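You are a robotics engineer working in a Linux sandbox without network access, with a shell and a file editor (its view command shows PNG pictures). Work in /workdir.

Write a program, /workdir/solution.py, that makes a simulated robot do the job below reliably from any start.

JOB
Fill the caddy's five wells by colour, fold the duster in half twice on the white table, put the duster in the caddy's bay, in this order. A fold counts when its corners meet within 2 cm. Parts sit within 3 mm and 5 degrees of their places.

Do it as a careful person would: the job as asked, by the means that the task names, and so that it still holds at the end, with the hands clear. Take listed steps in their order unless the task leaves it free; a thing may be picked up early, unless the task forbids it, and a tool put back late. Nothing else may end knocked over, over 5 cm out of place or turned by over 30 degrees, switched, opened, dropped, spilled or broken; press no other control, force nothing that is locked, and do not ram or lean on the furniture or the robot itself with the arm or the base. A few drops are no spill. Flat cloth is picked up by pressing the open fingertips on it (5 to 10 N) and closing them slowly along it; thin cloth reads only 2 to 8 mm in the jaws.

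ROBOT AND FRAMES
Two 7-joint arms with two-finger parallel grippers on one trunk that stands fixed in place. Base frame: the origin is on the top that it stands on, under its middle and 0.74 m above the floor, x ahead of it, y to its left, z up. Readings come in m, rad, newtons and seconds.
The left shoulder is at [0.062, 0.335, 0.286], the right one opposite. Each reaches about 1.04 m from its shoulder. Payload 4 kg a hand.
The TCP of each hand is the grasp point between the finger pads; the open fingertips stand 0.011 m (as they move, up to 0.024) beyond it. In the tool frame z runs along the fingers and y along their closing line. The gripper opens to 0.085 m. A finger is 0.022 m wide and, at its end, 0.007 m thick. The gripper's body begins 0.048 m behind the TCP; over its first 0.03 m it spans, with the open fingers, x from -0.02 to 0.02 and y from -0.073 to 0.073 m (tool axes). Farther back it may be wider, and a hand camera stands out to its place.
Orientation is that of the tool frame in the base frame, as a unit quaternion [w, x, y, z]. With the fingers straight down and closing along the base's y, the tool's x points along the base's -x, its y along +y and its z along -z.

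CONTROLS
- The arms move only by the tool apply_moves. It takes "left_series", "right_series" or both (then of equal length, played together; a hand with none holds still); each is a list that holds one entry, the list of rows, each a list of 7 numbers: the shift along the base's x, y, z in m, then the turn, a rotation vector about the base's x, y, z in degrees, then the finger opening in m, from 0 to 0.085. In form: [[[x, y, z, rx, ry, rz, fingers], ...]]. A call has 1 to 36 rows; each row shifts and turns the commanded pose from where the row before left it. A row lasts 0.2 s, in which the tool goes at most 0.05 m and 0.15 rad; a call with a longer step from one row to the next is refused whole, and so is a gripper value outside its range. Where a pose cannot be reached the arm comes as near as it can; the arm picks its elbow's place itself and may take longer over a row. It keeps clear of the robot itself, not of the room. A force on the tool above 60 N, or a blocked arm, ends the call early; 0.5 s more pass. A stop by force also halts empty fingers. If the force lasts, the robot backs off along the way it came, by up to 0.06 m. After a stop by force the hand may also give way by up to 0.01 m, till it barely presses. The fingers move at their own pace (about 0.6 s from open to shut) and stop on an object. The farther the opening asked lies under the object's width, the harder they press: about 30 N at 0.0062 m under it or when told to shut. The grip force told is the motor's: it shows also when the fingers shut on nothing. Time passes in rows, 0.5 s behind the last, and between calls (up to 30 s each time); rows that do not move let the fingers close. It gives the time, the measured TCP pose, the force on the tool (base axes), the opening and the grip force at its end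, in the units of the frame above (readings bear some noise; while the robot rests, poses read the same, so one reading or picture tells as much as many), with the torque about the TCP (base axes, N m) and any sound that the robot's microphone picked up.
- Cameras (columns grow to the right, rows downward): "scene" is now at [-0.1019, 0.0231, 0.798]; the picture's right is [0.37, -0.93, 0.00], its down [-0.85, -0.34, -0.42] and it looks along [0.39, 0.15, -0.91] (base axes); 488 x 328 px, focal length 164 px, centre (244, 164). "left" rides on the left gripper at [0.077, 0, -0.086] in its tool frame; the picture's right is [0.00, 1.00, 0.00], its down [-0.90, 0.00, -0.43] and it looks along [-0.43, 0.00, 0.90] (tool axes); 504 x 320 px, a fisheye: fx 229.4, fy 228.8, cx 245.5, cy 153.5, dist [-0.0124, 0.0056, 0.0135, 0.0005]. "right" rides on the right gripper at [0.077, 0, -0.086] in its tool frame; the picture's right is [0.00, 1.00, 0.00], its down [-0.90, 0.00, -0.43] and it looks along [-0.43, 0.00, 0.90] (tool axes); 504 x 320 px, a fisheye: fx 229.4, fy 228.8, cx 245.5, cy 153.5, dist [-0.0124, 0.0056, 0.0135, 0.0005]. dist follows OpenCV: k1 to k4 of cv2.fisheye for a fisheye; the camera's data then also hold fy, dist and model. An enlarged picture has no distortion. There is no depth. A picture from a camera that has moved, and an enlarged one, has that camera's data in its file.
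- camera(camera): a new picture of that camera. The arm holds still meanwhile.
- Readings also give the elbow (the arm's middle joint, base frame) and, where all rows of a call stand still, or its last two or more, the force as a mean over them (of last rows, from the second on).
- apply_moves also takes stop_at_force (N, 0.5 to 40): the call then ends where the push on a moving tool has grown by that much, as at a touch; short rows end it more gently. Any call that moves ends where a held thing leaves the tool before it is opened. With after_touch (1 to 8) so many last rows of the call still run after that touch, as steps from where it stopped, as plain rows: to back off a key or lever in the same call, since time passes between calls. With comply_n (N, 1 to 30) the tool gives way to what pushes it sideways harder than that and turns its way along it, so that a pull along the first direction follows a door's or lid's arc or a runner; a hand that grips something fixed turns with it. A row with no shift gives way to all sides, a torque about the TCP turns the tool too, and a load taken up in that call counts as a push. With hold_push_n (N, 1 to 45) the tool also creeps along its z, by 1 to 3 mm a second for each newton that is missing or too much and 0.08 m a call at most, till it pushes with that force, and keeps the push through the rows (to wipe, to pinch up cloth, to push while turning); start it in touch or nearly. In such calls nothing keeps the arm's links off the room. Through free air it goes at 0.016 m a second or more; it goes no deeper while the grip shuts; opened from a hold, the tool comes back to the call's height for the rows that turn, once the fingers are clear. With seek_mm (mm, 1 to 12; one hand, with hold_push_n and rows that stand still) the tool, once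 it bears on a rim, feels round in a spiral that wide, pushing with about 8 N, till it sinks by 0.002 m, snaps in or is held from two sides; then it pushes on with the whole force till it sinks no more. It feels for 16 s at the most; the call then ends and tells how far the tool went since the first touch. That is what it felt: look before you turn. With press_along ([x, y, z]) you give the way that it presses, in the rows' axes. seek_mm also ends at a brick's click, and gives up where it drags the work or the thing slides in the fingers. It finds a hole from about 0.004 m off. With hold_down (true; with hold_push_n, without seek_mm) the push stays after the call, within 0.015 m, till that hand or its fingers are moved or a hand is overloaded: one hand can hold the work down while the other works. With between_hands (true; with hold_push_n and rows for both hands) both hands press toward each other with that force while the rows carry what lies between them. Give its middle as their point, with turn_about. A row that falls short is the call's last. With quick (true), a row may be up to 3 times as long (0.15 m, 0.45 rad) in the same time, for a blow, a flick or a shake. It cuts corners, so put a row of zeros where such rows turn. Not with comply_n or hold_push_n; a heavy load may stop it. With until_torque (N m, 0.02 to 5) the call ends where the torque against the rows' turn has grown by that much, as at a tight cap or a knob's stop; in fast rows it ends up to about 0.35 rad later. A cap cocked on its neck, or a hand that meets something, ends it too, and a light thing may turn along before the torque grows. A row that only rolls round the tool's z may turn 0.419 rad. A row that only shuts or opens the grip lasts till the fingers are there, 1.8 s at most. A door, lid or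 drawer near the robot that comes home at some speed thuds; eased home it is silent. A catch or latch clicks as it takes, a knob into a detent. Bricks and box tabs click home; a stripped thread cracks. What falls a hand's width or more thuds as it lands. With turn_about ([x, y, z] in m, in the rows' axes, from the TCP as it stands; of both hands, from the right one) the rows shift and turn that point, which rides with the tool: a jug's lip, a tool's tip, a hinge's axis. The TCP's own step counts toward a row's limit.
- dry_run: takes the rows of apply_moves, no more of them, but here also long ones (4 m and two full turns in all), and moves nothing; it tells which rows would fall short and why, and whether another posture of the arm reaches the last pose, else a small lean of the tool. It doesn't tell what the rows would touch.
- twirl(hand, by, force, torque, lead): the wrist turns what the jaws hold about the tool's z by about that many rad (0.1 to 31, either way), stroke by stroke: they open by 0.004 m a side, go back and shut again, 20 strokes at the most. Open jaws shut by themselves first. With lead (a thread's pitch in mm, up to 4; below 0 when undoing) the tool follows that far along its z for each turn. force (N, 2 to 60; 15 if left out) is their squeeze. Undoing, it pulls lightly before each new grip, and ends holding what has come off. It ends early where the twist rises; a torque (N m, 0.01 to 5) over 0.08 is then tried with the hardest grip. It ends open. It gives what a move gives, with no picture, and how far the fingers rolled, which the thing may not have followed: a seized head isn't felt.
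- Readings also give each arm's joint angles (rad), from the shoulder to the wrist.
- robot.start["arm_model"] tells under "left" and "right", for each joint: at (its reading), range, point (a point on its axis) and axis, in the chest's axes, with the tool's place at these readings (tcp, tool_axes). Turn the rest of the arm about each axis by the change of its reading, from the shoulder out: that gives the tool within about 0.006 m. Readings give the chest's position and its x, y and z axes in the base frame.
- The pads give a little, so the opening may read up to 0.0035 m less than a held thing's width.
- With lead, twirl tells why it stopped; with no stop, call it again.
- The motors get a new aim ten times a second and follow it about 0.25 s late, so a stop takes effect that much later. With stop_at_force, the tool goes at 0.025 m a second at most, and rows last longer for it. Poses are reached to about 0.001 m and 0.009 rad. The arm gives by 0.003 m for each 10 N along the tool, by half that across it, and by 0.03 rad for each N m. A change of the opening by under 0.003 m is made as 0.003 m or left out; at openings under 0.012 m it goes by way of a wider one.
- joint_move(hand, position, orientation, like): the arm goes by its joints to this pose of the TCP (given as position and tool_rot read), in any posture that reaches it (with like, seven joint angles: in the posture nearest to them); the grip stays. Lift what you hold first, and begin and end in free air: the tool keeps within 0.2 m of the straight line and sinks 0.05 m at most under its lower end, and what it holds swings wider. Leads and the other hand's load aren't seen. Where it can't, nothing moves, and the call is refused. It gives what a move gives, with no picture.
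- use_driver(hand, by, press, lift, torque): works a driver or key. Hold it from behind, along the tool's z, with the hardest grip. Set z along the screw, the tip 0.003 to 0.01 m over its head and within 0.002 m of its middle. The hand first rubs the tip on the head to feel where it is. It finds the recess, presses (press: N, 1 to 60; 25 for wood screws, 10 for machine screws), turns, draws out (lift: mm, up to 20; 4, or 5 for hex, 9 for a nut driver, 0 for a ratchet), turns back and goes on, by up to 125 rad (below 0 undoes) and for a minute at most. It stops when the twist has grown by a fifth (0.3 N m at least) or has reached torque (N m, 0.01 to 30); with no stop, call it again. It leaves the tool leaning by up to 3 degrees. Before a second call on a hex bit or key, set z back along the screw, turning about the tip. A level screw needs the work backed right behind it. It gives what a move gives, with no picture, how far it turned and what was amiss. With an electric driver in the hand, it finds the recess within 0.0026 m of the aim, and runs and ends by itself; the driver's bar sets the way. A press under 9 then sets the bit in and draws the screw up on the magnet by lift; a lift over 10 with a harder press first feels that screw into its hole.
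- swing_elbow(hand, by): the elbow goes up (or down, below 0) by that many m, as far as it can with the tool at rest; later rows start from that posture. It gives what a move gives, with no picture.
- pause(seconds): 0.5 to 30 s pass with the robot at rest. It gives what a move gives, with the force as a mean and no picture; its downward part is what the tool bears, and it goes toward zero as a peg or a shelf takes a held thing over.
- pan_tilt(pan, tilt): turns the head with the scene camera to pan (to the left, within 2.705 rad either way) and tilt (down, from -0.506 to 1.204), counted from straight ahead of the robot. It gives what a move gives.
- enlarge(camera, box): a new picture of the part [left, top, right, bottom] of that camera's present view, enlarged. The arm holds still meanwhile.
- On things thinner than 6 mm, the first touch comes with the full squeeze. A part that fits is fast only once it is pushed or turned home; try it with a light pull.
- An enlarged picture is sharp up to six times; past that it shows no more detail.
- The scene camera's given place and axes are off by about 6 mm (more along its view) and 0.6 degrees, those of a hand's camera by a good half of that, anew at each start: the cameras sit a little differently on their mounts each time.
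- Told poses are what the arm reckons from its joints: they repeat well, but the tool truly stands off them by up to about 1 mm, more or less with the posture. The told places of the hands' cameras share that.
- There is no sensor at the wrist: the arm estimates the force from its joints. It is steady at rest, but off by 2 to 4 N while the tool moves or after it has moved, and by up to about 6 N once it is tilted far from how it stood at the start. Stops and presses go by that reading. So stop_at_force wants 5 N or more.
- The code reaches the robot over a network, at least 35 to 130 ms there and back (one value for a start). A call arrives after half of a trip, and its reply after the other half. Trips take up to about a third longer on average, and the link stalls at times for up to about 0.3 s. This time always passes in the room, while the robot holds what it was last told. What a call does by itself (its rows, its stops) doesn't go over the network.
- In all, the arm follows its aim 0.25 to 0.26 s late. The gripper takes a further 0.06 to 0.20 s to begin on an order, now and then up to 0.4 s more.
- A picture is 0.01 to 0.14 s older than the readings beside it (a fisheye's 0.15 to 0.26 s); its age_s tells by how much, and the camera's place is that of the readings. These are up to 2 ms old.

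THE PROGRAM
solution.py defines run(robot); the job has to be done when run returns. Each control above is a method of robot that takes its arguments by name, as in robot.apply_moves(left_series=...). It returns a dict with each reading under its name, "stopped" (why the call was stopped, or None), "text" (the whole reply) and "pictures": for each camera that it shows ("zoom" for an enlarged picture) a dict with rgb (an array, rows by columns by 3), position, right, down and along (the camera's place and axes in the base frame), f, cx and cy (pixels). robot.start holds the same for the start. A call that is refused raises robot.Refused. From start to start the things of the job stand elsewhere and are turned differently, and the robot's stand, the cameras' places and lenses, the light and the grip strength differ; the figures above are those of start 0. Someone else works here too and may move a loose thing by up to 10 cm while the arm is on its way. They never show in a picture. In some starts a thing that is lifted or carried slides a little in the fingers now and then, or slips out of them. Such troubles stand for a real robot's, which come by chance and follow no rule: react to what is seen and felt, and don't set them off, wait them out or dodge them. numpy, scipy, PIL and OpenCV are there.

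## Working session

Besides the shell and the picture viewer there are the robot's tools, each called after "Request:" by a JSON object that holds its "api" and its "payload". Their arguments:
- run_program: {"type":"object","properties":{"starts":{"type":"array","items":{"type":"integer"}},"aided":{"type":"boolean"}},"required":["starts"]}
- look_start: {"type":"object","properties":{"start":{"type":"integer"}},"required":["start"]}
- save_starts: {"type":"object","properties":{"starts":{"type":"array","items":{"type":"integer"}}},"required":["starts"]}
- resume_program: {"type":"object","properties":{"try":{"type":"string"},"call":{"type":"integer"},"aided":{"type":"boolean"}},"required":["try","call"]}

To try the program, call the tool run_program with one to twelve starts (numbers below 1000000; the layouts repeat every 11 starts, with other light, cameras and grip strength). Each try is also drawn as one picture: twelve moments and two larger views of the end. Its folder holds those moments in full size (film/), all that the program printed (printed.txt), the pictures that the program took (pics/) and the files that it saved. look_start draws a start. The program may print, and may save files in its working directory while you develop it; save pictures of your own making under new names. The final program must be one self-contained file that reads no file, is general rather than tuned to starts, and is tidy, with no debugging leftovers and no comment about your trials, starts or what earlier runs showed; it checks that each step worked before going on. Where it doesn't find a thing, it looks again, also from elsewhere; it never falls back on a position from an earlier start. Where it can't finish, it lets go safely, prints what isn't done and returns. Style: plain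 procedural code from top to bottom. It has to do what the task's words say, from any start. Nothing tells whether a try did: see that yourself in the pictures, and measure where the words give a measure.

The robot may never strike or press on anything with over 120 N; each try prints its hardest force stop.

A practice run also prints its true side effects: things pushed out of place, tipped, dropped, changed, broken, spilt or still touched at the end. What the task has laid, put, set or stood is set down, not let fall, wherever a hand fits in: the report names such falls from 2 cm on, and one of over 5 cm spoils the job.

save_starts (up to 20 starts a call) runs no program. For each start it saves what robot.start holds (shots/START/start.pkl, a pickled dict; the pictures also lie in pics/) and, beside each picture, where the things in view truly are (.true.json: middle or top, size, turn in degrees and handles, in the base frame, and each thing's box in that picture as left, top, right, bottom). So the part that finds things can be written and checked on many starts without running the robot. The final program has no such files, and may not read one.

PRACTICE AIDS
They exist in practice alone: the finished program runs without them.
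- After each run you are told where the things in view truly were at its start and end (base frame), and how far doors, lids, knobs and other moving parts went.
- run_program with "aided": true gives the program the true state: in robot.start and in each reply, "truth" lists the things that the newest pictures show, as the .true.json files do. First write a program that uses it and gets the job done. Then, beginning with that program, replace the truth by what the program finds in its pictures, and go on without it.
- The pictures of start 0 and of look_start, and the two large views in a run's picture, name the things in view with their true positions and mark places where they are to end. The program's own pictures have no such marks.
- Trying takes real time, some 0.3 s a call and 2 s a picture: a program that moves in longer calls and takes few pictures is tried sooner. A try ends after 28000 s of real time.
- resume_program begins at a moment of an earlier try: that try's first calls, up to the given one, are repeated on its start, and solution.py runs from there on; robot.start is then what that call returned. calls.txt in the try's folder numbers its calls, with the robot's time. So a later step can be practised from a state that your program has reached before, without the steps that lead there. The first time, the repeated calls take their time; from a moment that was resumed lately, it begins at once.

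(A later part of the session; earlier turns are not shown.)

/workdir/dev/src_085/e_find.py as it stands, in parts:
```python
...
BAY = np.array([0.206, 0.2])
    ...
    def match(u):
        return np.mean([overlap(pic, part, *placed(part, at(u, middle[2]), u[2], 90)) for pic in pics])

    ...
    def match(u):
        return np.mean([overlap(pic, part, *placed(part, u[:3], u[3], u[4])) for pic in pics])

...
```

```bash
cd /workdir; cat dev/seq2.py; python3 dev/seq2.py 085 | cut -c1-900
```

```text
import sys,re,glob
for d in sorted(glob.glob('runs/%s_start*'%sys.argv[1])):
    if len(sys.argv)>2 and d.split('start')[1] not in sys.argv[2:]: continue
    print('==',d)
    cur=None
    for l in open(d+'/log.txt'):
        m=re.match(r'\[(\d+) (\d+)s\] (\S+) ?(.*)',l)
        if not m: continue
        n,t,tag,rest=m.groups()
        if tag=='TRUE' and ' seen ' in l: k=rest.split()[0]; z=[c[2] for c in eval(rest[rest.index('[['):rest.index(']]')+2])]
        if tag=='round':
            if cur: print(cur)
            p=rest.split(' ',2)
            cur='%4s s%-2s f%s %.2f %-5s z%-16s'%(t,k,p[0],float(p[1]),''.join(w[0] for w in eval(p[2])),','.join(map(str,z)))
        elif cur is None: continue
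        elif tag=='sites':
            s=eval(rest[:rest.index(')]')+2]); cur+=' '+'+'.join(('c' if x[3] else '')+str(x[2]) for x in s)+(' O' if 'OVER' in rest else '')+' '+rest[rest.index(')]')+3:].split()[0][:5]
        elif tag in('iron','uncurl','stretch'): cur+=' '+tag+str(rest.count('array'))
        elif tag=='lack': cur+=' lack%.0f'%(1000*float(rest.split()[0]))
        elif tag=='pinched': cur+=' p'+'/'.join('%.1f'%(1000*x[2]) for x in eval(rest[:rest.index(']')+1]))
        elif tag=='STOP': cur+=' STOP'+rest.split()[4]
        elif tag=='fold': cur+=' FOLD'+rest[0]
        elif tag=='unmoved' and int(rest.split()[0])>=60: cur+=' MOVED'
        elif tag=='hard': cur+=' hardpark'
        elif tag=='gap': cur+=' gap'+rest.split()[0]
    print(cur)
== runs/085_start70
 243 s1  f0 0.26       z1,1,1,1          cNone None p6.0
 287 s2  f0 0.33       z1,1,1,1          ce None p3.2
 330 s3  f0 0.59       z12,1,9,19        cC+cC 0.228 p2.1/2.8
 400 s4  f0 0.97 rhff  z3,1,4,1          cC+cC O 0.228 p3.2/2.3 STOP20
 454 s5  f0 0.63       z1,1,1,13         c45+0 O 0.126 p2.8/2.8
 505 s6  f0 0.82       z12,3,1,16        c45+0 O 0.118 p3.2/3.2
 563 s7  f0 0.70       z1,1,1,11         cNone None p0.0 p2.8
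 613 s8  f0 0.49       z3,1,1,1          cr+r O 0.15 p2.3/8.7
 661 s9  f0 0.63       z3,4,1,32         0+c45 O 0.178 p2.3/2.3 hardpark
 726 s10 f0 0.76       z1,1,1,1          0+c45 O 0.148 p2.8/2.8
 784 s11 f0 0.90 ff    z2,1,4,29         cC+cC O 0.228 p2.3/2.3
 836 s12 f0 0.96 fhff  z1,1,3,31         c45+0 O 0.184 p2.3/2.8 STOP23
 890 s13 f0 0.35       z5,1,1,1          ce None p4.4
 931 s14 f0 0.28       z12,1,1,1         ce None p7.1
 972 s15 f0 0.35       z5,1,1,6          ce None p10.3
1015 s16 f0 0.51       z1,25,1,5         cr+r O 0.15 p2.1/5.3 STOP4
1066 s17 f0 0.37       z1,8,10,10        ce None p3.2 STOP3
1091 s18 f0 0.36       z1,11,1,9         ce None p2.8
1132 s19 f0 0.34       z1,1,9,8          r+cr O 0.15 p3.9/4.4
1181 s20 f0 0.47       z2,23,1,2         c0+0 0.268 p2.8/2.8
1240 s21 f0 0.40       z2,1,1,4          cr+r O 0.15 p0.0/3.7 p3.9
1303 s22 f0 0.60       z6,23,1,2         0+0 O 0.166 p2.8/6.4 hardpark
1363 s23 f0 0.90 frfr  z10,18,2,18       lack71 stretch2
1387 s24 f0 0.95 fffr  z8,18,2,17        lack36 stretch2
1410 s25 f0 0.97 frfr  z16,18,2,17       lack12 iron2 iron2
1460 s26 f0 0.94 fffr  z16,21,2,10       lack24 iron1 iron1
1494 s27 f0 0.95 fffh  z15,20,2,12       cC+cC O 0.228 p2.8/3.2
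1547 s28 f0 0.94 fffr  z4,20,1,7         lack29 stretch2
1572 s29 f0 0.97 fffr  z4,20,2,11        lack17 stretch2
1594 s30 f0 0.99 ffff  z5,20,1,11        lack13 stretch2
1619 s31 f0 0.99 ffff  z5,20,1,11        lack10 stretch2
1639 s32 f0 0.99 ffff  z5,20,2,11        lack9 stretch2
1663 s33 f0 0.99 fff   z5,20,4,10        cC+cC O 0.228 p2.8/0.0 p2.3
1722 s34 f0 0.94 fffh  z4,20,1,5         cC+cC O 0.228 p0.5/3.2 p2.8
1791 s35 f0 0.96 ffrr  z5,12,8,14        lack21 stretch2
1812 s36 f0 0.99 ffrf  z5,15,7,15        lack11 iron1 iron1
1843 s37 f0 0.99 ffrf  z5,15,5,14        lack13 iron1 iron1
1875 s38 f0 0.84       z-26,14,5,-38     cC+cC O 0.228 p2.1/2.8
1924 s39 f0 0.98 hfff  z5,8,1,17         cC+cC O 0.228 p2.8/2.8
== runs/085_start71
 257 s1  f0 0.23       z1,1,9,1          ce None p3.6
 300 s2  f0 0.28       z4,34,1,2         cNone None p2.3
 340 s3  f0 0.28       z1,1,6,1          ce None p3.6
 381 s4  f0 0.47       z1,1,1,1          ce None p7.2
 423 s5  f0 0.44       z1,5,4,20         ce None p2.3
 462 s6  f0 0.53       z1,21,6,19        45+c45 0.124
 482 s7  f0 0.53       z1,21,6,19        20+c45 0.116
 497 s8  f0 0.53       z1,21,6,19        cr+r 0.15 p2.9/3.6
 555 s9  f0 0.64       z1,6,2,7          ce None p2.3
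 594 s10 f0 0.51       z1,6,1,18         cNone None p2.9
 634 s11 f0 0.44       z11,10,1,8        cr+r 0.15 p2.9/4.0
 686 s12 f0 0.51       z2,1,1,3          c45+0 O 0.160 p2.0/2.3
 744 s13 f0 0.67       z1,21,2,1         c45+c20 O 0.212 p2.9/4.4
 794 s14 f0 1.00 ffff  z5,9,4,15         lack9 stretch2
 817 s15 f0 1.00 ffff  z5,11,4,16        lack6 FOLD1 p2.3/2.3
 852 s20 f1 0.50       z5,1,1,15         gap0.0115 gap0.0041
 892 s23 f1 0.50       z5,1,-6,15       
 904 s24 f1 0.50       z5,1,-6,14        FOLD2
 935 s28 f2 0.27       z4,1,24,5         gap0.0206 iron1 gap0.0124
 962 s31 f2 0.27       z3,1,16,4        
 983 s32 f2 0.27       z1,-8,15,2        FOLD3 gap0.0278 iron1 0 None p2.9
1101 s41 f0 0.46       z2,2,1,7          cNone None p3.2
1143 s42 f0 0.59       z4,8,1,5          cr+r 0.15 p6.4/3.2
1202 s43 f0 0.58       z1,3,1,1          c45+0 O 0.182 p1.6/4.0 STOP30
1240 s44 f0 0.74       z-2,-73,1,1       c45+0 O 0.178 p2.9/2.9
1294 s45 f0 0.89 rfff  z5,8,3,4          lack42 stretch2
1316 s46 f0 0.93 rfff  z5,8,2,10         lack26 stretch2
1336 s47 f0 0.96 rfff  z4,7,2,10         lack23 iron1 STOP3 iron1
1370 s48 f0 0.99 ffff  z5,7,2,10         lack9 stretch2
1393 s49 f0 1.00 ffff  z4,7,2,10         lack9 stretch2
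1413 s50 f0 1.00 ffff  z4,7,1,9          lack4 FOLD1 p2.3/2.3
1450 s55 f1 0.51       z13,10,1,1        gap0.0086 gap0.0075
1488 s58 f1 0.52       z4,10,1,-13      
1500 s59 f1 0.51       z2,10,1,-14       FOLD2
1530 s63 f2 0.26       z5,4,1,13         gap0.0141
1541 s65 f2 0.26       z5,4,1,13        
1562 s66 f2 0.26       z-1,-2,-7,10      FOLD3 ce None p4.4
1652 s73 f0 0.32       z1,1,2,17         ce None p8.8
1693 s74 f0 0.34       z12,1,1,4         cr+r O 0.12 p2.9/9.2
1745 s75 f0 0.38       z1,12,1,2         cr+r O 0.15 p2.9/4.0
1793 s76 f0 0.43       z3,10,1,20        c0+c45 O 0.210 p3.2/1.2 p2.9 hardpark
1874 s77 f0 0.95 rfff  z8,10,2,14        lack29 stretch2
1899 s78 f0 0.97 rfff  z7,11,2,14        lack15 stretch2
1921 s79 f0 0.98 ffff  z7,10,1,14        lack7 FOLD1 p2.3/2.3
== runs/085_start72
 233 s1  f0 0.22       z4,1,59,1         ce None p2.6
 273 s2  f0 0.46       z5,16,4,1         c45+0 O 0.124 p1.7/2.0
 320 s3  f0 0.63       z16,10,1,1        cC+cC O 0.228 p2.6/2.3
 366 s4  f0 0.95 fffr  z2,3,1,25         lack25 stretch2
 390 s5  f0 0.99 ffff  z1,4,1,25         lack16 stretch2
 412 s6  f0 1.00 frff  z1,4,1,23         lack13 iron1 iron1
 442 s7  f0 1.01 ffff  z1,4,1,25         lack9 stretch2
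 465 s8  f0 1.02 ffff  z1,3,1,25         lack4 uncurl1 p2.3
 500 s13 f0 1.02 ffff  z1,4,1,1          lack4 FOLD1 p2.3/2.3
 538 s18 f1 0.51       z4,1,3,5          gap0.0111 gap0.0039
 577 s21 f1 0.51       z4,1,-6,0         FOLD2
 607 s25 f2 0.27       z3,1,18,4         gap0.0214 iron1 gap0.0145
 632 s28 f2 0.27       z3,1,10,4        
 648 s29 f2 0.27       z-2,-9,9,1        FOLD3 gap0.0238 iron1 gap0.0163
== runs/085_start73
 266 s1  f0 0.20       z1,1,25,1         ce None MOVED
 279 s2  f0 0.20       z1,1,25,1         ce None p7.7
 320 s3  f0 0.22       z22,13,1,4        ce None MOVED
 329 s4  f0 0.22       z22,13,1,4        ce None p4.0
 369 s5  f0 0.07       z1,11,1,3         ce None MOVED
 380 s6  f0 0.04       z1,11,1,3         ce None p2.8
 419 s7  f0 0.25       z3,30,26,9        cNone None MOVED
 430 s8  f0 0.25       z3,30,26,9        ce None p6.8
 472 s9  f0 0.29       z1,27,17,6        cNone None MOVED
 483 s10 f0 0.29       z1,27,17,6        ce None p3.7
 522 s11 f0 0.17       z2,6,1,1          cNone None MOVED
 536 s12 f0 0.17       z2,6,1,1          ce None p8.1
 575 s13 f0 0.18       z7,17,1,1         ce None MOVED
 586 s14 f0 0.18       z7,17,1,1         cNone None p4.0
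 635 s15 f0 0.12       z1,10,3,1         ce None MOVED
 646 s16 f0 0.13       z1,10,3,1         ce None p4.3
 688 s17 f0 0.16       z3,13,1,1         ce None MOVED
 702 s18 f0 0.16       z3,13,1,1         cNone None p3.1
 746 s19 f0 0.31       z19,2,4,7         cr+r 0.12 MOVED
 766 s20 f0 0.31       z19,2,4,7         r+cr O 0.12 p4.0/3.7
 812 s21 f0 0.18       z1,19,1,-26       cNone None MOVED
 825 s22 f0 0.20       z1,19,1,-26       ce None p6.8
 864 s23 f0 0.23       z1,35,11,7        cNone None MOVED
 875 s24 f0 0.23       z1,35,11,7        ce None p3.7
 915 s25 f0 0.13       z6,1,1,1          ce None MOVED
 924 s26 f0 0.13       z6,1,1,1          ce None p2.8
 966 s27 f0 0.09       z4,1,1,8          ce None MOVED
 975 s28 f0 0.08       z4,1,1,8          ce None p2.8 STOP3
1001 s29 f0 0.32       z4,1,1,7          cr+r 0.15 MOVED
1025 s30 f0 0.30       z4,1,1,7          r+cr 0.15 p5.9/2.8
1092 s31 f0 0.27       z2,2,18,1         cNone None MOVED
1104 s32 f0 0.27       z2,2,18,1         ce None p3.7
1149 s33 f0 0.12       z5,1,12,5         ce None MOVED
1160 s34 f0 0.12       z5,1,12,5         ce None p3.1
1205 s35 f0 0.08       z2,1,1,27         ce None MOVED
1216 s36 f0 0.16       z2,1,1,27         ce None p1.9 hardpark
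1263 s37 f0 0.16       z4,1,11,4         ce None MOVED
1280 s38 f0 0.22       z4,1,11,4         ce None p1.9
1319 s39 f0 0.14       z1,4,2,10         ce None MOVED
1330 s40 f0 0.14       z1,4,2,10         ce None p2.8
1370 s41 f0 0.15       z1,3,3,9          ce None MOVED
1380 s42 f0 0.15       z1,3,3,9          ce None p6.5
1423 s43 f0 0.10       z3,21,17,9        ce None MOVED
1432 s44 f0 0.10       z3,21,17,9        ce None p4.0
1472 s45 f0 0.08       z3,5,12,6         ce None MOVED
1482 s46 f0 0.08       z3,5,12,6         ce None p5.9
1524 s47 f0 0.16       z4,1,4,38         ce None MOVED
1534 s48 f0 0.16       z4,1,4,38         ce None p9.9 STOP4
1574 s49 f0 0.25       z3,1,11,2         cNone None MOVED
1584 s50 f0 0.24       z3,1,11,2         ce None p4.0
1626 s51 f0 0.22       z4,1,18,1         ce None MOVED
1636 s52 f0 0.20       z4,1,18,1         ce None p4.0
1677 s53 f0 0.16       z3,10,8,33        cNone None MOVED
1689 s54 f0 0.16       z3,10,8,33        ce None p3.7
1733 s55 f0 0.13       z6,15,7,5         ce None MOVED
1747 s56 f0 0.13       z6,15,7,5         ce None p3.1
1793 s57 f0 0.10       z1,1,1,1          ce None MOVED
1805 s58 f0 0.11       z1,1,1,1          ce None p5.9
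1844 s59 f0 0.06       z1,1,1,12         ce None MOVED
1855 s60 f0 0.06       z1,1,1,12         ce None p2.8
1900 s61 f0 0.17       z1,5,1,18         cNone None MOVED
1921 s62 f0 0.16       z1,5,1,18         ce None p6.8
1962 s63 f0 0.28       z1,1,1,1          ce None MOVED
== runs/085_start74
 264 s1  f0 0.22       z1,1,16,1         ce None p3.2
 305 s2  f0 0.51       z1,8,10,3         45+c45 O 0.120 p2.4/2.4 STOP3
 369 s3  f0 0.77       z1,1,1,1          cC+cC 0.228 p2.4/1.3 p2.4 STOP3 hardpark hardpark
 452 s4  f0 1.00 ffff  z20,3,1,3         lack9 stretch2
 472 s5  f0 1.00 ffff  z21,3,1,3         lack9 uncurl1 p0.0
 508 s10 f0 1.00 ffff  z9,3,1,3          lack6 FOLD1 p1.9/1.9
 556 s15 f1 0.53       z9,1,1,6          gap0.0072 gap0.0237
 587 s18 f1 0.53       z10,1,-7,-4       FOLD2
 620 s22 f2 0.27       z3,1,8,2         
 620 s23 f0 0.28       z3,1,8,2          ce None p2.9
 669 s24 f0 0.48       z16,1,1,1         c0+0 O 0.118 p2.4/2.4 STOP3
 733 s25 f0 0.63       z1,1,1,1          r+cr O 0.15 p1.9/0.0 p7.7 STOP4
 793 s26 f0 0.45       z1,1,1,1          ce None p2.4
 832 s27 f0 0.63       z1,1,1,11         cr+r 0.15 p8.0/2.9
 884 s28 f0 0.62       z4,9,4,1          c45+0 0.120 p0.0/2.4 p2.4
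 955 s29 f0 0.67       z3,1,1,11         cC+cC O 0.228 STOP15
 962 s30 f0 0.67       z3,1,1,11         c45+c20 O 0.210 STOP18
 972 s31 f0 0.66       z3,1,1,11         c20+c45 O 0.210 STOP20
 983 s32 f0 0.66       z3,1,1,11         r+cr O 0.15 STOP29
 997 s33 f0 0.66       z3,1,1,11         r+cr O 0.12 p5.1/2.4
1052 s34 f0 0.69       z4,1,1,1          c45+0 O 0.202 p1.9/2.4
1106 s35 f0 0.96 fff   z5,3,6,11         cC+cC O 0.228 p0.0/2.9 p3.2 hardpark
1173 s36 f0 0.98 fff   z10,6,1,11        cC+cC O 0.228 p6.4/2.4
1228 s37 f0 1.02 ffff  z4,5,4,11         lack13 stretch2
1251 s38 f0 1.02 ffff  z4,5,4,11         lack10 stretch2
1275 s39 f0 1.03 ffff  z4,5,4,11         lack7 uncurl1 p2.9
1309 s44 f0 1.02 ffff  z4,5,4,7          lack4 FOLD1 p2.4/2.9
1364 s49 f1 0.52       z6,1,1,12         gap0.009 gap0.0061
1396 s52 f1 0.52       z6,1,-9,4        
1410 s53 f1 0.51       z6,1,-9,4         FOLD2
1442 s57 f2 0.26       z5,1,12,4         gap0.0142
1456 s59 f2 0.26       z5,1,12,4        
1475 s60 f2 0.26       z0,-8,10,1       
1488 s61 f2 0.26       z-3,-11,8,-1      FOLD3 gap0.0355 ce None p3.5
1604 s72 f0 0.47       z23,19,1,1        c45+c45 O 0.174 p2.9/1.9
1652 s73 f0 0.99 rfff  z1,16,21,13       lack18 stretch2
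1678 s74 f0 0.99 ffff  z1,16,2,12        lack23 stretch2
1702 s75 f0 1.00 rfff  z1,18,1,12        lack10 iron1 iron1
1738 s76 f0 1.01 ffff  z1,7,1,12         lack15 cC+cC O 0.228 p3.2/1.6 hardpark hardpark
1805 s77 f0 0.99 frff  z1,5,1,12         lack21 stretch2
1830 s78 f0 1.02 ffff  z1,5,1,12         lack8 stretch2
1856 s79 f0 1.02 ffff  z1,5,1,13         lack5 uncurl1 p2.4
1895 s84 f0 1.02 ffff  z1,5,1,6          lack5 FOLD1 p2.4/2.9
1947 s89 f1 0.52       z12,9,6,1         gap0.0082 gap0.0106
== runs/085_start75
 244 s1  f0 0.23       z1,1,18,1         ce None p3.5
 285 s2  f0 0.30       z3,1,8,1          cNone None p0.0 p2.7
 336 s3  f0 0.29       z12,29,11,1       ce None p2.7
 376 s4  f0 0.33       z1,1,1,1          ce None p4.1
 415 s5  f0 0.34       z3,1,3,1          cr+r O 0.15 p3.5/4.3
 460 s6  f0 0.47       z1,10,1,17        cC+cC 0.228 p2.7/2.7
 530 s7  f0 0.99 ffff  z1,1,1,1          lack12 stretch2
 551 s8  f0 1.00 ffff  z1,1,1,1          lack8 stretch2
 573 s9  f0 1.00 ffff  z1,1,1,1          lack3 FOLD1 p1.9/2.4
 610 s14 f1 0.50       z2,6,2,1          gap0.0053 gap0.0067
 646 s17 f1 0.50       z2,6,-7,-10       FOLD2
 678 s21 f2 0.27       z1,3,3,6          gap0.0139
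 690 s23 f2 0.27       z1,3,3,6         
 706 s24 f2 0.26       z-10,-7,-9,-4     FOLD3 gap0.0311 iron1 STOP3 gap0.0264 ce None p2.4
 820 s34 f0 0.37       z1,1,1,1          cr+r 0.15 p1.9/1.1 p4.1
 889 s35 f0 0.37       z4,2,1,4          ce None p2.4
 928 s36 f0 0.42       z1,2,1,1          ce None p2.4
 968 s37 f0 0.43       z1,1,1,11         ce None p1.9
1008 s38 f0 0.55       z1,20,1,11        cr+r 0.15 p2.4/3.2
1068 s39 f0 0.66       z3,7,1,3          cC+cC O 0.228 p2.4/4.1
1123 s40 f0 1.00 ffff  z1,3,1,1          lack10 stretch2
1145 s41 f0 1.02 ffff  z1,4,1,1          lack4 FOLD1 p2.7/2.4
1193 s46 f1 0.51       z2,1,4,2          gap0.0052 gap0.0127
1230 s49 f1 0.51       z-10,-11,4,2     
1244 s50 f1 0.51       z-10,-11,4,2      FOLD2
1278 s54 f2 0.27       z7,10,2,3         gap0.0159
1289 s56 f2 0.27       z7,10,2,3        
1306 s57 f2 0.27       z-3,3,-9,-9       FOLD3 ce None p4.9
1395 s64 f0 0.31       z1,1,1,6          cNone None p0.0 p2.4
1442 s65 f0 0.30       z6,1,5,1          ce None p7.3
1483 s66 f0 0.39       z1,3,1,1          cNone None p4.9
1527 s67 f0 0.38       z1,14,10,1        cr+r 0.15 p2.7/2.7
1587 s68 f0 0.51       z2,1,1,1          c45+0 O 0.150 p2.4/1.9
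1640 s69 f0 0.80       z1,1,4,6          cC+cC O 0.228 p1.9/1.9
1686 s70 f0 0.96 rfff  z1,3,1,1          lack23 stretch2
1708 s71 f0 0.98 ffff  z1,2,1,5          lack16 stretch2
1731 s72 f0 1.00 ffff  z1,3,1,5          lack8 stretch2
1754 s73 f0 1.00 ffff  z1,3,1,5          lack6 FOLD1 p4.1/3.2
1795 s78 f1 0.51       z1,3,1,1          gap0.0199 gap0.0171
1833 s81 f1 0.52       z1,3,-9,-4        FOLD2
1866 s85 f2 0.27       z1,4,8,15         gap0.0238 iron1 gapinf
1893 s88 f0 0.28       z1,3,6,8          cNone None p2.7
1932 s89 f0 0.54       z1,1,1,4          c45+c45 O 0.146 p2.4/1.6
== runs/085_start76
 235 s1  f0 0.22       z1,1,1,1          cNone None p4.4
 285 s2  f0 0.30       z1,1,4,1          cNone None p3.2
 333 s3  f0 0.43       z1,9,1,1          cr+r O 0.15 p2.7/2.4
 384 s4  f0 0.73       z1,14,1,1         cC+cC O 0.228 p2.7/2.7 hardpark hardpark
 453 s5  f0 0.78       z2,1,1,2          cC+cC 0.228 p2.0/2.7 STOP3 hardpark hardpark
 544 s6  f0 0.99 rfff  z1,1,1,1          lack10 iron1 iron1
 578 s7  f0 0.99 rfff  z1,1,1,1          lack9 iron1 iron1
 610 s8  f0 0.99 rfff  z1,1,1,1          lack12 uncurl1 p2.4
 639 s9  f0 0.99 hfff  z1,1,1,1          cC+cC 0.228 p2.7/2.7 hardpark hardpark
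 708 s10 f0 0.99 frfr  z1,1,1,1          lack15 iron2 iron2 STOP3
 753 s11 f0 0.94 fhfr  z1,1,1,1          c45+0 O 0.194 p2.0/3.2
 810 s12 f0 0.87 frf   z1,1,1,1          cC+cC 0.228
 828 s13 f0 0.87 frf   z1,1,1,1          c20+c45 O 0.210 p3.2/2.4
 885 s14 f0 0.94 hrfh  z2,3,1,1          0+c45 O 0.196 p3.2/2.7
 938 s15 f0 0.95 rffh  z1,1,1,1          cC+cC 0.228 p3.2/2.4 hardpark hardpark
1003 s16 f0 0.99 fffr  z2,1,1,1          lack10 iron1 iron1
1036 s17 f0 0.99 fffh  z2,1,1,1          cNone None p2.4
1078 s18 f0 0.50       z1,2,1,7          r+cr O 0.15 p3.2/2.4
1168 s19 f0 0.69       z1,1,1,14         cC+cC 0.228 p2.0/2.7 STOP3 hardpark hardpark
1231 s20 f0 0.36       z6,1,1,12         cr+r O 0.12 p2.7/4.4
1288 s21 f0 0.47       z1,1,1,1          cC+cC 0.228 p3.6/1.2 p2.4 hardpark
1360 s22 f0 0.77       z1,1,1,1          0+c45 0.182 p2.0/2.0
1414 s23 f0 0.86 rfr   z3,7,1,1          c45+0 0.194 p2.4/2.4 hardpark
1479 s24 f0 0.87 hrhh  z1,1,1,10         r+cr O 0.15 p2.0/2.7
1539 s25 f0 0.96 hfrf  z3,1,1,1          cC+cC 0.228 p3.6/3.6 hardpark
1603 s26 f0 1.00 hfff  z2,1,1,1          cC+cC 0.228 p2.7/2.4 STOP29
1668 s27 f0 0.42       z1,1,16,1         r+cr 0.12 p6.4/3.2
1737 s28 f0 0.37       z1,1,21,2         ce None p8.8
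1779 s29 f0 0.45       z1,19,10,2        cr+r O 0.15 p3.6/6.8
1833 s30 f0 0.56       z1,16,1,22        r+cr 0.15 p2.0/2.4
1886 s31 f0 0.81       z10,2,11,22       c45+0 0.130 p2.7/2.7
== runs/085_start77
 241 s1  f0 0.20       z1,1,1,1          ce None p6.8
 281 s2  f0 0.35       z20,1,10,1        ce None p4.4
 321 s3  f0 0.45       z1,1,1,10         cr+r 0.15 p2.4/5.3
 379 s4  f0 0.79       z1,1,1,1          cC+cC 0.228 p2.4/0.0 p2.4
 450 s5  f0 0.97 frff  z1,1,1,1          lack16 stretch2
 474 s6  f0 0.98 frff  z1,1,1,1          lack9 iron1 STOP3 iron1 STOP3
 510 s7  f0 0.99 ffff  z1,1,1,1          lack8 FOLD1 p2.4/2.4
 549 s12 f1 0.50       z2,2,1,5          gap0.0052 gap0.0072
 589 s15 f1 0.50       z2,2,-2,-1       
 603 s16 f1 0.50       z2,2,-6,-4        FOLD2
 634 s20 f2 0.26       z1,2,13,8         gap0.0304 iron1 gapinf
 662 s23 f0 0.20       z-12,-14,-8,5     ce None p2.4
 703 s24 f0 0.52       z1,1,1,1          r+cr 0.15 p3.2/7.1
 761 s25 f0 0.56       z1,1,1,1          20+c45 O 0.122 p2.4/1.2 p1.5 p8.3
 836 s26 f0 0.62       z1,1,1,9          c45+0 O 0.196 p0.0/2.7 p2.0 hardpark
 909 s27 f0 0.82       z1,1,1,7          0+0 O 0.168 p2.7/2.4
 954 s28 f0 0.95 fffr  z1,1,1,7          lack44 stretch2
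 976 s29 f0 1.00 fffr  z1,1,1,10         lack6 iron1 STOP3 iron1 STOP3
1015 s30 f0 1.01 fffr  z1,1,1,4          lack9 iron1 iron1
1049 s31 f0 1.01 fffr  z1,1,1,4          lack7 uncurl1 p2.0
1078 s32 f0 1.01 ffff  z1,1,1,1          lack8 stretch2
1101 s33 f0 1.01 ffff  z1,1,1,1          lack4 FOLD1 p2.7/2.4
1149 s38 f1 0.52       z6,6,5,5          gap0.0068 gap0.0041
1190 s41 f1 0.51       z6,-1,-3,5        FOLD2
1222 s45 f2 0.28       z6,6,24,5        
1222 s46 f0 0.28       z6,6,24,5         ce None p2.4
1272 s47 f0 0.33       z12,11,3,3        r+cr 0.12 p3.2/2.4
1333 s48 f0 0.46       z1,7,1,10         cr+r 0.12 p2.7/3.2
1393 s49 f0 0.65       z1,1,6,2          cC+cC 0.228 p2.4/1.2 p4.1
1466 s50 f0 0.96 rhhf  z1,1,1,1          0+c45 O 0.174 p2.4/2.4 hardpark
1533 s51 f0 0.91 rff   z4,1,1,1          cC+cC 0.228 p2.7/2.4
1596 s52 f0 0.92 frrf  z4,1,1,1          lack48 stretch2
1619 s53 f0 0.93 frff  z6,1,1,1          lack24 stretch2
1642 s54 f0 0.95 ffff  z5,1,1,1          lack24 stretch2
1670 s55 f0 0.98 frff  z1,1,1,1          lack14 iron1 iron1
1702 s56 f0 0.97 ffff  z3,1,1,1          lack20 stretch2
1731 s57 f0 1.00 ffff  z3,1,1,1          lack10 stretch2
1753 s58 f0 1.00 ffff  z4,1,1,1          lack14 stretch2
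1779 s59 f0 1.00 ffff  z4,1,1,1          lack10 FOLD1 p2.0/2.4
1816 s64 f1 0.50       z4,1,4,3          gap0.0039 gap0.019
1856 s67 f1 0.51       z-4,-4,4,3        FOLD2
1889 s71 f2 0.27       z5,11,2,0         gap0.0184 iron1 gapinf
1916 s74 f0 0.25       z-18,-11,-12,-17  ce None p2.4
== runs/085_start78
 255 s1  f0 0.22       z1,1,41,1         ce None p2.5
 297 s2  f0 0.35       z21,1,14,1        ce None p2.8
 342 s3  f0 0.49       z11,1,2,2         ce None p3.1
 383 s4  f0 0.37       z16,1,1,27        ce None p1.9
 425 s5  f0 0.47       z11,7,7,12        r+cr 0.15 p4.0/2.8
 493 s6  f0 0.64       z1,1,1,1          c45+0 O 0.140 p3.1/5.6
 545 s7  f0 0.77       z1,1,2,18         cC+cC O 0.228 p2.8/2.5
 597 s8  f0 0.92 fffr  z7,1,1,11         lack36 stretch2
 624 s9  f0 0.98 fffr  z7,1,1,11         lack22 stretch2
 649 s10 f0 1.00 fffr  z3,1,1,11         lack8 iron1 iron1
 694 s11 f0 1.00 ffff  z4,1,1,11         lack8 stretch2
 720 s12 f0 1.01 ffff  z4,1,1,11         lack6 FOLD1 p1.9/2.5
 758 s17 f1 0.50       z1,4,5,13         gap0.0344 gap0.0026
 802 s20 f1 0.50       z-7,3,5,12       
 815 s21 f1 0.49       z-8,3,5,9         FOLD2
 848 s25 f2 0.26       z14,1,2,3         gap0.0284 iron1 STOP3 gap0.0234
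 878 s28 f0 0.26       z10,1,2,3         cNone None p3.1
 920 s29 f0 0.46       z1,1,2,8          cr+r 0.15 p3.1/3.1
 983 s30 f0 0.72       z3,1,1,11         cC+cC O 0.228 p2.5/2.5
1038 s31 f0 1.01 ffff  z4,1,1,11         lack10 stretch2
1061 s32 f0 1.01 ffff  z2,1,1,11         lack3 FOLD1 p2.5/2.5
1102 s37 f1 0.50       z4,3,1,13         gap0.0042 gap0.0131
1145 s40 f1 0.50       z-5,-7,1,13      
1158 s41 f1 0.50       z-8,-10,1,13      FOLD2
1191 s45 f2 0.27       z6,7,1,3          gap0.0083
1203 s47 f2 0.27       z6,7,1,3         
1221 s48 f2 0.27       z-1,1,-9,-3       FOLD3 gap0.0191 iron1 gap0.0127
== runs/085_start79
 247 s1  f0 0.22       z1,1,1,1          ce None p4.0 hardpark
 302 s2  f0 0.32       z1,32,5,1         cNone None p8.1
 348 s3  f0 0.46       z2,1,1,13         c45+0 O 0.144 p1.9/2.8 hardpark
 415 s4  f0 0.85 rf    z1,1,1,11         cC+cC 0.228 p2.5/1.9 hardpark hardpark
 485 s5  f0 0.96 rhff  z4,1,1,4          cC+cC 0.228 p2.5/1.5 p2.5
 560 s6  f0 1.02 fffr  z1,1,1,6          lack8 iron1 iron1
 593 s7  f0 1.01 ffrr  z1,1,1,4          lack8 iron2 iron2
 636 s8  f0 1.01 ffff  z1,1,1,5          lack17 stretch2
 658 s9  f0 1.03 ffff  z1,1,1,5          lack8 stretch2
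 684 s10 f0 1.04 ffff  z1,1,1,8          lack4 FOLD1 p2.5/2.5
 736 s15 f1 0.53       z1,1,3,10         gap0.0053 gap0.0071
 767 s18 f1 0.53       z-1,-4,3,10       FOLD2
 798 s22 f2 0.26       z11,12,3,9        gap0.02 iron1 gapinf
 830 s25 f0 0.27       z7,9,2,5          ce None p3.7
 872 s26 f0 0.45       z1,1,3,6          ce None p8.4
 912 s27 f0 0.41       z1,1,1,1          ce None p6.5
 953 s28 f0 0.41       z1,1,1,4          ce None p3.7
 992 s29 f0 0.54       z1,1,1,4          r+cr O 0.15 p7.7/5.9
1050 s30 f0 0.61       z8,1,3,23         0+20 0.150 p2.5/8.1
1101 s31 f0 0.75       z1,3,1,14         cr+r O 0.15 p2.5/7.1
1160 s32 f0 0.82       z1,1,1,10         0+c45 0.116 p3.7/1.9
1212 s33 f0 0.79       z1,15,1,18        c45+0 0.148 p1.9/2.8 hardpark
1276 s34 f0 0.69       z1,3,1,14         0+c45 O 0.156 p3.7/1.9 STOP3
1339 s35 f0 0.74       z1,1,1,15         cNone None p1.5 p2.5
1390 s36 f0 0.43       z1,14,8,14        cr+r O 0.15 p7.1/0.0 p4.3
1456 s37 f0 0.69       z1,2,1,1          c45+c45 0.224 p2.5/1.9 hardpark hardpark
1522 s38 f0 0.94 rrhf  z1,1,1,14         0+c45 0.170 p2.8/1.9 STOP12
1590 s39 f0 0.32       z9,6,14,1         cNone None p2.8
1630 s40 f0 0.48       z1,1,3,1          cC+cC 0.228 p2.5/0.0 p2.5
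1693 s41 f0 0.99 rrhf  z1,4,1,14         cC+cC O 0.228 p6.8/2.5 STOP3
1752 s42 f0 1.03 ffhf  z1,6,1,14         cC+cC O 0.228 p3.1/1.5 p2.8 hardpark hardpark
1824 s43 f0 1.02 ffhf  z1,1,1,14         cC+cC O 0.228 p2.5/2.5
1877 s44 f0 1.01 ffhf  z1,4,1,15         cC+cC O 0.228 p2.5/0.0 p1.9
1934 s45 f0 1.02 ffrf  z1,5,1,15         lack10 iron1 iron1
== runs/085_start80
 265 s1  f0 0.22       z1,1,66,1         ce None p4.0
 305 s2  f0 0.45       z1,9,2,1          cr+r 0.15 p4.0/7.2
 365 s3  f0 0.59       z5,4,1,1          c45+0 O 0.150 p2.4/2.0
 418 s4  f0 0.70       z1,3,1,1          cC+cC O 0.228 p2.8/2.4
 467 s5  f0 0.90 hfff  z5,2,1,12         cC+cC O 0.228 p0.4/2.8 p2.4
 529 s6  f0 0.91 fffr  z1,2,5,12         lack57 stretch2
 555 s7  f0 0.96 fffr  z8,2,5,13         lack27 stretch2
 576 s8  f0 0.97 fffr  z9,2,5,13         lack19 iron1 iron1
 610 s9  f0 0.98 ffff  z8,2,5,14         lack16 stretch2
 633 s10 f0 0.99 ffrf  z7,2,5,13         lack12 iron1 iron1
 668 s11 f0 0.99 ffff  z7,2,4,13         lack13 stretch2
 698 s12 f0 1.00 ffff  z7,2,5,13         lack12 stretch2
 724 s13 f0 1.00 ffff  z7,2,5,13         lack5 FOLD1 p2.4/2.4
 762 s18 f1 0.51       z1,1,7,15         gap0.004 gap0.0103
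 803 s21 f1 0.51       z1,-8,-3,15      
 817 s22 f1 0.50       z1,-12,-7,15      FOLD2
 850 s26 f2 0.28       z1,10,3,3         gap0.0114
 862 s28 f2 0.28       z1,10,3,3        
 879 s29 f2 0.27       z-5,10,3,3        FOLD3 gap0.0244 iron1 gap0.0202 ce None p2.4
 995 s39 f0 0.32       z10,1,9,10        r+cr 0.15 p3.2/2.8
1059 s40 f0 0.36       z1,1,2,10         cNone None p2.8
1106 s41 f0 0.33       z3,19,1,1         cNone None p2.4
1151 s42 f0 0.43       z1,1,1,1          cr+r 0.15 p2.0/3.2
1212 s43 f0 0.78       z7,1,1,1          cC+cC 0.228 p2.8/4.4
1271 s44 f0 0.92 ffhr  z11,2,1,1         cC+cC O 0.228 p2.8/1.6
1331 s45 f0 0.37       z1,1,1,1          r+cr 0.12 p3.2/2.8
1395 s46 f0 0.43       z2,1,3,6          r+cr O 0.15 p6.0/9.2
1454 s47 f0 0.31       z1,15,1,1         ce None p4.8
1496 s48 f0 0.37       z1,24,1,2         r+cr 0.12 p3.6/4.0
1554 s49 f0 0.42       z3,1,23,1         cNone None p0.0 p2.4
1602 s50 f0 0.34       z1,1,1,7          r+cr 0.15 p0.8/2.4 p2.4
1669 s51 f0 0.48       z11,16,1,20       cr+r 0.12 p4.0/3.2
1735 s52 f0 0.45       z24,1,1,1         c45+45 O 0.122 p2.8/2.8
1793 s53 f0 0.64       z1,5,1,1          cC+cC O 0.228 p2.4/1.6
1839 s54 f0 0.99 rffr  z2,1,6,1          lack9 iron1 iron1
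1879 s55 f0 0.97 fffr  z2,1,3,1          lack15 iron1 iron1
1914 s56 f0 0.98 ffff  z2,1,4,1          lack19 stretch2
1938 s57 f0 0.99 ffff  z2,1,1,1          lack17 stretch2
1961 s58 f0 0.99 fffr  z2,1,1,1          lack4 uncurl1 p2.0
== runs/085_start85
 443 s1  f0 0.22       z1,1,16,1         ce None p4.6
 483 s2  f0 0.48       z1,13,8,1         cr+r O 0.15 p4.2/8.0
 540 s3  f0 0.48       z7,1,4,1          c45+0 0.120 p2.3/2.3
 593 s4  f0 0.68       z4,1,2,1          c45+0 O 0.196 p2.7/2.7 hardpark
 662 s5  f0 0.94 ffr   z1,1,1,1          0+c45 0.200 p4.6/2.7 hardpark
 736 s6  f0 0.97 frff  z2,4,1,1          lack30 stretch2
 765 s7  f0 0.98 ffff  z2,3,2,7          lack16 stretch2
 786 s8  f0 0.99 ffff  z2,5,5,7          lack8 stretch2
 810 s9  f0 1.00 ffff  z2,6,1,4          lack9 stretch2
 834 s10 f0 1.01 ffff  z2,5,1,2          lack5 FOLD1 p2.3/2.3
 884 s15 f1 0.53       z1,5,4,1          gap0.0117 gap0.0067
 914 s18 f1 0.52       z-5,1,4,1         FOLD2
 947 s22 f2 0.26       z6,5,3,1          gap0.0095
 962 s24 f2 0.26       z6,5,3,1         
 979 s25 f2 0.27       z5,2,1,-3        
 991 s26 f2 0.27       z2,-3,-3,-10      FOLD3 gapinf iron1 gap0.0074
```

```bash
cd /workdir; grep -n "" runs/085_start85/log.txt | tail -42 | cut -c1-230; grep -n "STOP\|hard\|REFUSED" runs/085_start74/log.txt | cut -c1-220
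```

```text
291:[616 979s] TRUE 25 seen [[347, 462, 5], [348, 467, 2], [341, 463, 1], [344, 463, -3]] 0.26 dist [5, 6, 7, 8, 8, 9]
292:[616 979s] round 2 0.2699 []
293:[616 979s] refit [0.4186 0.3875 2.6279] [0.0009 0.0017 0.0028] [[0.501, 0.31], [0.494, 0.471], [0.337, 0.462], [0.343, 0.308]]
294:[616 979s] slide left [0.4186 0.3875] [0.422  0.3955] -2.3278
295:[619 982s] unmoved 0 6139
296:[627 991s] TRUE 26 seen [[355, 472, 2], [356, 476, -3], [349, 472, -3], [352, 469, -10]] 0.27 dist [6, 8, 8, 8, 11, 13]
297:[627 991s] round 2 0.2668 []
298:[627 991s] refit [0.4233 0.393  0.5313] [0.0008 0.0017 0.0031] [[0.502, 0.312], [0.502, 0.473], [0.344, 0.471], [0.344, 0.316]]
299:[630 996s] unmoved 0 6408
300:[632 998s] TRUE 27 under [[355, 472, 10], [357, 477, 10], [350, 472, 6], [354, 473, 1]] 0.27 dist [5, 6, 6, 9, 9, 10]
301:[634 1002s] taken 0.0057
302:[635 1002s] TRUE 28 taken [[357, 475, 17], [359, 480, 15], [350, 475, 8], [355, 476, 1]] 0.27 dist [6, 9, 11, 12, 15, 16]
303:[635 1002s] fold 3 55 0
304:[636 1002s] TRUE 29 seen [[357, 475, 17], [359, 480, 15], [350, 475, 8], [355, 476, 1]] 0.27 dist [6, 9, 11, 12, 15, 16]
305:[636 1002s] refit [ 0.4246  0.3976 -0.265 ] [0.0007 0.0014 0.0026] [[0.503, 0.316], [0.504, 0.478], [0.346, 0.476], [0.345, 0.321]]
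306:[636 1002s] bite 0.0176
307:[637 1006s] pass (array([ 0.33 ,  0.017,  0.257, 90.   , 45.   ,  0.   ,  0.   ]), array([  0.33  ,  -0.0294,   0.2652, -90.    ,  15.    ,   0.    ,   0.    ]))
308:[644 1018s] TRUE 30 offered [[328, -12, 282], [319, -6, 278], [302, -3, 270], [298, -1, 260]] 0.09 dist [11, 12, 19, 28, 30, 39]
309:[645 1018s] TRUE 31 offered [[328, -12, 282], [319, -6, 278], [302, -3, 270], [298, -1, 260]] 0.09 dist [11, 12, 19, 28, 30, 39]
310:[647 1024s] passed 0.0076
311:[649 1027s] TRUE 32 passed [[333, -10, 283], [330, -11, 281], [312, -15, 269], [300, 13, 247]] 0.09 dist [4, 22, 26, 38, 51, 54]
312:[657 1042s] over the bay [ 0.7103 -0.7039] 0.0042 [   0.1317   -0.6383    0.0434 -145.4699   10.5453  -45.993     0.    ] flip 1.0
313:[658 1042s] caddy stays 0.883
314:[660 1047s] TRUE 33 laid [[156, -636, 50], [156, -632, 51], [136, -621, 56], [147, -581, 43]] 0.24 dist [4, 23, 26, 43, 52, 56]
315:[665 1054s] caddy stays 0.8499
316:[666 1054s] TRUE 34 seen [[167, -652, 5], [166, -649, 10], [156, -618, 43], [164, -587, 19]] 0.25 dist [6, 40, 46, 52, 63, 67]
317:[666 1054s] neat 2 [0.1373 0.1578 0.1596 0.1613] 0.2528
318:[666 1054s] in bay 1.0 [ 0.0024 -0.01  ]
319:[670 1058s] TRUE 35 seen [[167, -652, 5], [166, -649, 10], [156, -618, 43], [164, -587, 19]] 0.25 dist [6, 40, 46, 52, 63, 67]
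320:[670 1058s] tips [[0.1463, -0.6223], [0.1676, -0.6535], [0.1686, -0.6525]] False
321:[670 1058s] gap inf right 180 [ 0.1659 -0.6493] [-0.7752  0.6317]
322:[670 1058s] iron [array([ 0.1659, -0.6493])] 0.054
323:[680 1076s] caddy stays 0.8487
324:[681 1076s] TRUE 36 seen [[177, -646, 5], [175, -643, 7], [170, -608, 27], [167, -598, 30]] 0.26 dist [4, 11, 41, 44, 51, 55]
325:[681 1076s] neat 2 [0.1477 0.1574 0.1612 0.1585] 0.2569
326:[681 1076s] in bay 1.0 [-0.0032 -0.0166]
327:[685 1080s] TRUE 37 seen [[177, -646, 5], [175, -643, 7], [170, -608, 27], [167, -598, 30]] 0.26 dist [4, 11, 41, 44, 51, 55]
328:[685 1080s] tips [[0.1748, -0.6407], [0.1749, -0.6481], [0.1749, -0.6481]] True
329:[685 1080s] gap 0.0074 right 180 [ 0.1737 -0.6455] [-0.753  0.658]
330:[685 1080s] elbow right [ 0.141  -0.501   0.6621] [-0.0801, -0.6941, 0.4453]
331:[689 1095s] unwind right [1.375, 0.22, 2.632, 1.798, -0.105, 1.361, -0.033] True [-1.079, -0.157, -0.063, 1.778, 0.038, 1.349, -0.295]
332:[689 1095s] END wall 1573.2855 cpu 46.1109
129:[251 357s] STOP apply_moves stopped in row 3 (right hand): the held thing left the tool; the commanded pose is now the measured one
144:[280 428s] STOP apply_moves stopped in row 3 (left hand): the held thing left the tool; the commanded pose is now the measured one
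146:[286 437s] hard to park left [  0.5278   0.1365   0.1278 -45.902    0.288   -0.4952   0.07  ]
147:[288 441s] hard to park right [ 0.5335 -0.1382  0.1275 44.0497 -0.043   0.1062  0.07  ]
232:[435 719s] STOP apply_moves stopped in row 3 (right hand): the held thing left the tool; the commanded pose is now the measured one
241:[459 760s] STOP apply_moves stopped in row 4 (left hand): the held thing left the tool; the commanded pose is now the measured one
282:[552 959s] STOP apply_moves stopped in row 15 (right hand): the force on the tool passed its limit at 60 N (the readings are from after the stop); the commanded pose is now the m
287:[558 968s] STOP apply_moves stopped in row 18 (right hand): the force on the tool passed its limit at 60 N (the readings are from after the stop); the commanded pose is now the m
292:[564 979s] STOP apply_moves stopped in row 20 (right hand): the force on the tool passed its limit at 70 N (the readings are from after the stop); the commanded pose is now the m
297:[570 990s] STOP apply_moves stopped in row 29 (right hand): the force on the tool passed its limit at 68 N (the readings are from after the stop); the commanded pose is now the m
330:[649 1165s] hard to park left [ 0.5231  0.13    0.08   44.5172 -0.0242  0.3614  0.07  ]
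506:[977 1787s] hard to park left [ 0.521   0.1323  0.08   44.7747  0.2678  0.8536  0.07  ]
507:[979 1792s] hard to park right [  0.2492   0.1301   0.08   134.2045   0.0492  -0.7673   0.07  ]
```

```bash
cd /workdir; cat > dev/st.py <<'EOF'
import sys,re,glob,numpy as np
from scipy.spatial.distance import cdist
for run in sys.argv[1:]:
  for d in sorted(glob.glob('runs/%s_start*'%run)):
    cur=None
    for l in open(d+'/log.txt'):
        m=re.match(r'\[(\d+) (\d+)s\] (\S+) ?(.*)',l)
        if not m: continue
        n,t,tag,rest=m.groups()
        if tag=='fold' and rest[0]=='2':
            if cur: print(cur)
            cur=d[5:]+' n%s '%n; last=None
        if cur is None: continue
        if tag=='TRUE':
            c=np.array(eval(rest[rest.index('[['):rest.index(']]')+2]),float)
            s='%d(%d|%d)'%(cdist(c,c).max(),cdist(c[:,:2],c[:,:2]).max(),np.ptp(c[:,2])); kind=rest.split()[1]
            if cdist(c,c).max()<150 and (s!=last): cur+=' '+{'seen':'','side':''}.get(kind,kind[:4]+':')+s
            last=s
        if tag=='gap': cur+=' g%.0f'%(1000*float(rest.split()[0]))
        if tag=='iron': cur+=' STROKE'
        if tag=='fold' and rest[0]=='3': cur+=' F3'
        if tag=='bite': cur+=' b%.0f'%(1000*float(rest))
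        if tag=='taken': cur+=' w%.1f'%(1000*float(rest))
        if tag=='over' : cur+=' BAY w%.1f'%(1000*float(rest.split(']')[1].split()[0]))
        if tag=='sites' or tag=='END': print(cur+(' END' if tag=='END' else '')); cur=None
EOF
python3 dev/st.py 081 083 084 085
```

```text
081_start26 n433  w2.4 18(9|18) 32(13|31) 31(12|31) F3 unde:16(14|12) w7.1 take:15(13|11) b32 BAY w5.1 over:13(12|9) laid:12(11|9) 17(11|15) END
083_start40 n871  w3.2 10(8|7) 12(8|11) F3 unde:7(7|4) w7.1 take:9(7|7) b28 BAY w4.1 laid:9(7|6) 10(10|7) END
083_start44 n425  w3.3 20(16|14) 24(11|22) F3 unde:15(15|5) w5.3 take:11(11|1) b32 BAY w4.4 laid:10(10|3) 21(17|12) END
083_start45 n488  w3.0 12(12|6) 15(12|15) F3 unde:21(21|7) w6.5 take:21(19|14) b32 BAY w4.9 laid:21(19|13) 24(23|6) END
083_start47 n545  w2.9 13(7|12) 23(10|22) F3 unde:11(8|10) w4.8 take:8(7|6) b32 BAY w4.4 laid:9(8|7) 17(13|15) END
083_start48 n375  w2.5 27(27|12)
083_start49 n507  w3.1 14(12|11) 15(12|14) F3 unde:13(13|6) w4.8 take:10(8|8) b28 BAY w3.9 laid:9(8|8) 14(13|10) END
083_start50 n613  w3.6 19(14|16) END
083_start52 n544  w3.2 27(26|7) 27(27|6) 29(29|7) F3 unde:32(28|16) w4.3 take:37(23|29) b34 offe:32(30|21) pass:28(28|19) BAY w4.7 laid:27(26|9) 25(25|11) END
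084_start55 n880  27(26|9) g12 31(23|29) unde:26(25|15) w6.4 take:27(25|15) F3 b28 BAY w4.8 laid:29(21|20) 26(25|16) g29 STROKE 25(25|10) g26
084_start58 n666  26(15|24) ginf
084_start59 n434  12(7|10) g16 STROKE 11(7|9) g12 21(10|19) unde:18(10|15) w6.4 take:14(8|12) F3 b35 BAY w5.2 laid:14(10|11) 14(11|9) g16 STROKE 16(13|8) g12 END
084_start60 n662  13(9|11) g14 19(10|17) unde:11(9|9) w4.8 take:9(7|6) F3 b31 BAY w4.3 laid:10(8|6) 12(9|9) g18 STROKE 12(10|8) g15 END
084_start62 n473  11(10|7) g13 18(9|18) unde:11(8|8) w4.9 take:10(8|7) F3 b30 BAY w4.1 laid:10(6|8) 14(9|11) g15 STROKE 29(28|13) g88
084_start63 n708  14(12|8) g22 STROKE 8(5|7) g14 15(6|14) 16(6|16) unde:10(6|9) w4.9 take:7(5|6) F3 b34 offe:33(30|15) offe:34(30|15) BAY w4.2 BAY w4.2 laid:36(23|32) 31(30|11) g38
084_start64 n876  23(14|18)
085_start71 n533  23(8|23) g21 STROKE 16(7|15) g12 25(10|23) unde:19(12|15) w7.2 take:16(7|15) F3 b37 BAY w5.2 laid:18(17|7) 24(22|10) g28 STROKE
085_start71 n859  13(8|12) g14 17(8|17) unde:11(8|10) w7.2 take:9(2|9) F3 b34 BAY w4.4 laid:8(8|2) 17(14|10)
085_start72 n373  17(11|17) g21 STROKE 10(10|9) g14 18(10|18) unde:11(10|5) w7.6 take:12(10|9) F3 b28 BAY w4.3 laid:11(10|6) 20(13|15) g24 STROKE 20(12|18) g16 END
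085_start74 n380  25(25|7)
085_start74 n784  12(11|11) g14 18(9|18) 19(9|19) unde:16(8|15) w4.8 take:28(11|26) F3 b17 offe:58(53|38) pass:60(60|40) BAY w3.2 laid:59(54|51) 62(62|20) g36
085_start75 n391  13(13|5) g14 13(13|6) unde:16(12|11) w7.3 take:18(11|14) F3 b31 BAY w4.1 laid:16(13|10) 23(22|9) g31 STROKE 21(20|7) g26
085_start75 n699  14(14|8) g16 14(13|12) unde:14(13|6) w5.9 take:15(13|9) F3 b38 BAY w4.1 laid:14(13|5) 14(13|6)
085_start75 n997  27(27|14) g24 STROKE 26(26|7) ginf
085_start77 n378  28(28|12) g30 STROKE 24(20|19) ginf
085_start77 n670  31(26|19)
085_start77 n974  15(13|11) g18 STROKE 14(14|7) ginf
085_start78 n455  26(23|13) g28 STROKE 23(21|9) g23
085_start78 n629  11(11|6) g8 11(11|10) unde:12(10|8) w7.7 take:13(11|9) F3 b28 BAY w4.0 laid:12(11|6) 12(12|4) g19 STROKE 9(9|4) g13 END
085_start79 n434  15(14|9) g20 STROKE 7(5|7) ginf
085_start80 n465  13(13|9) g11 17(14|15) unde:16(12|11) w6.8 take:16(10|14) F3 b32 BAY w4.0 laid:14(11|9) 19(17|11) g24 STROKE 15(13|10) g20
085_start85 n585  8(8|5) g10 8(8|8) 12(8|12) unde:10(8|9) w5.7 take:16(10|16) F3 b18 offe:38(31|22) pass:53(40|36) BAY w4.2 laid:56(55|13) 66(65|38) ginf STROKE 55(49|25) g7 END
```

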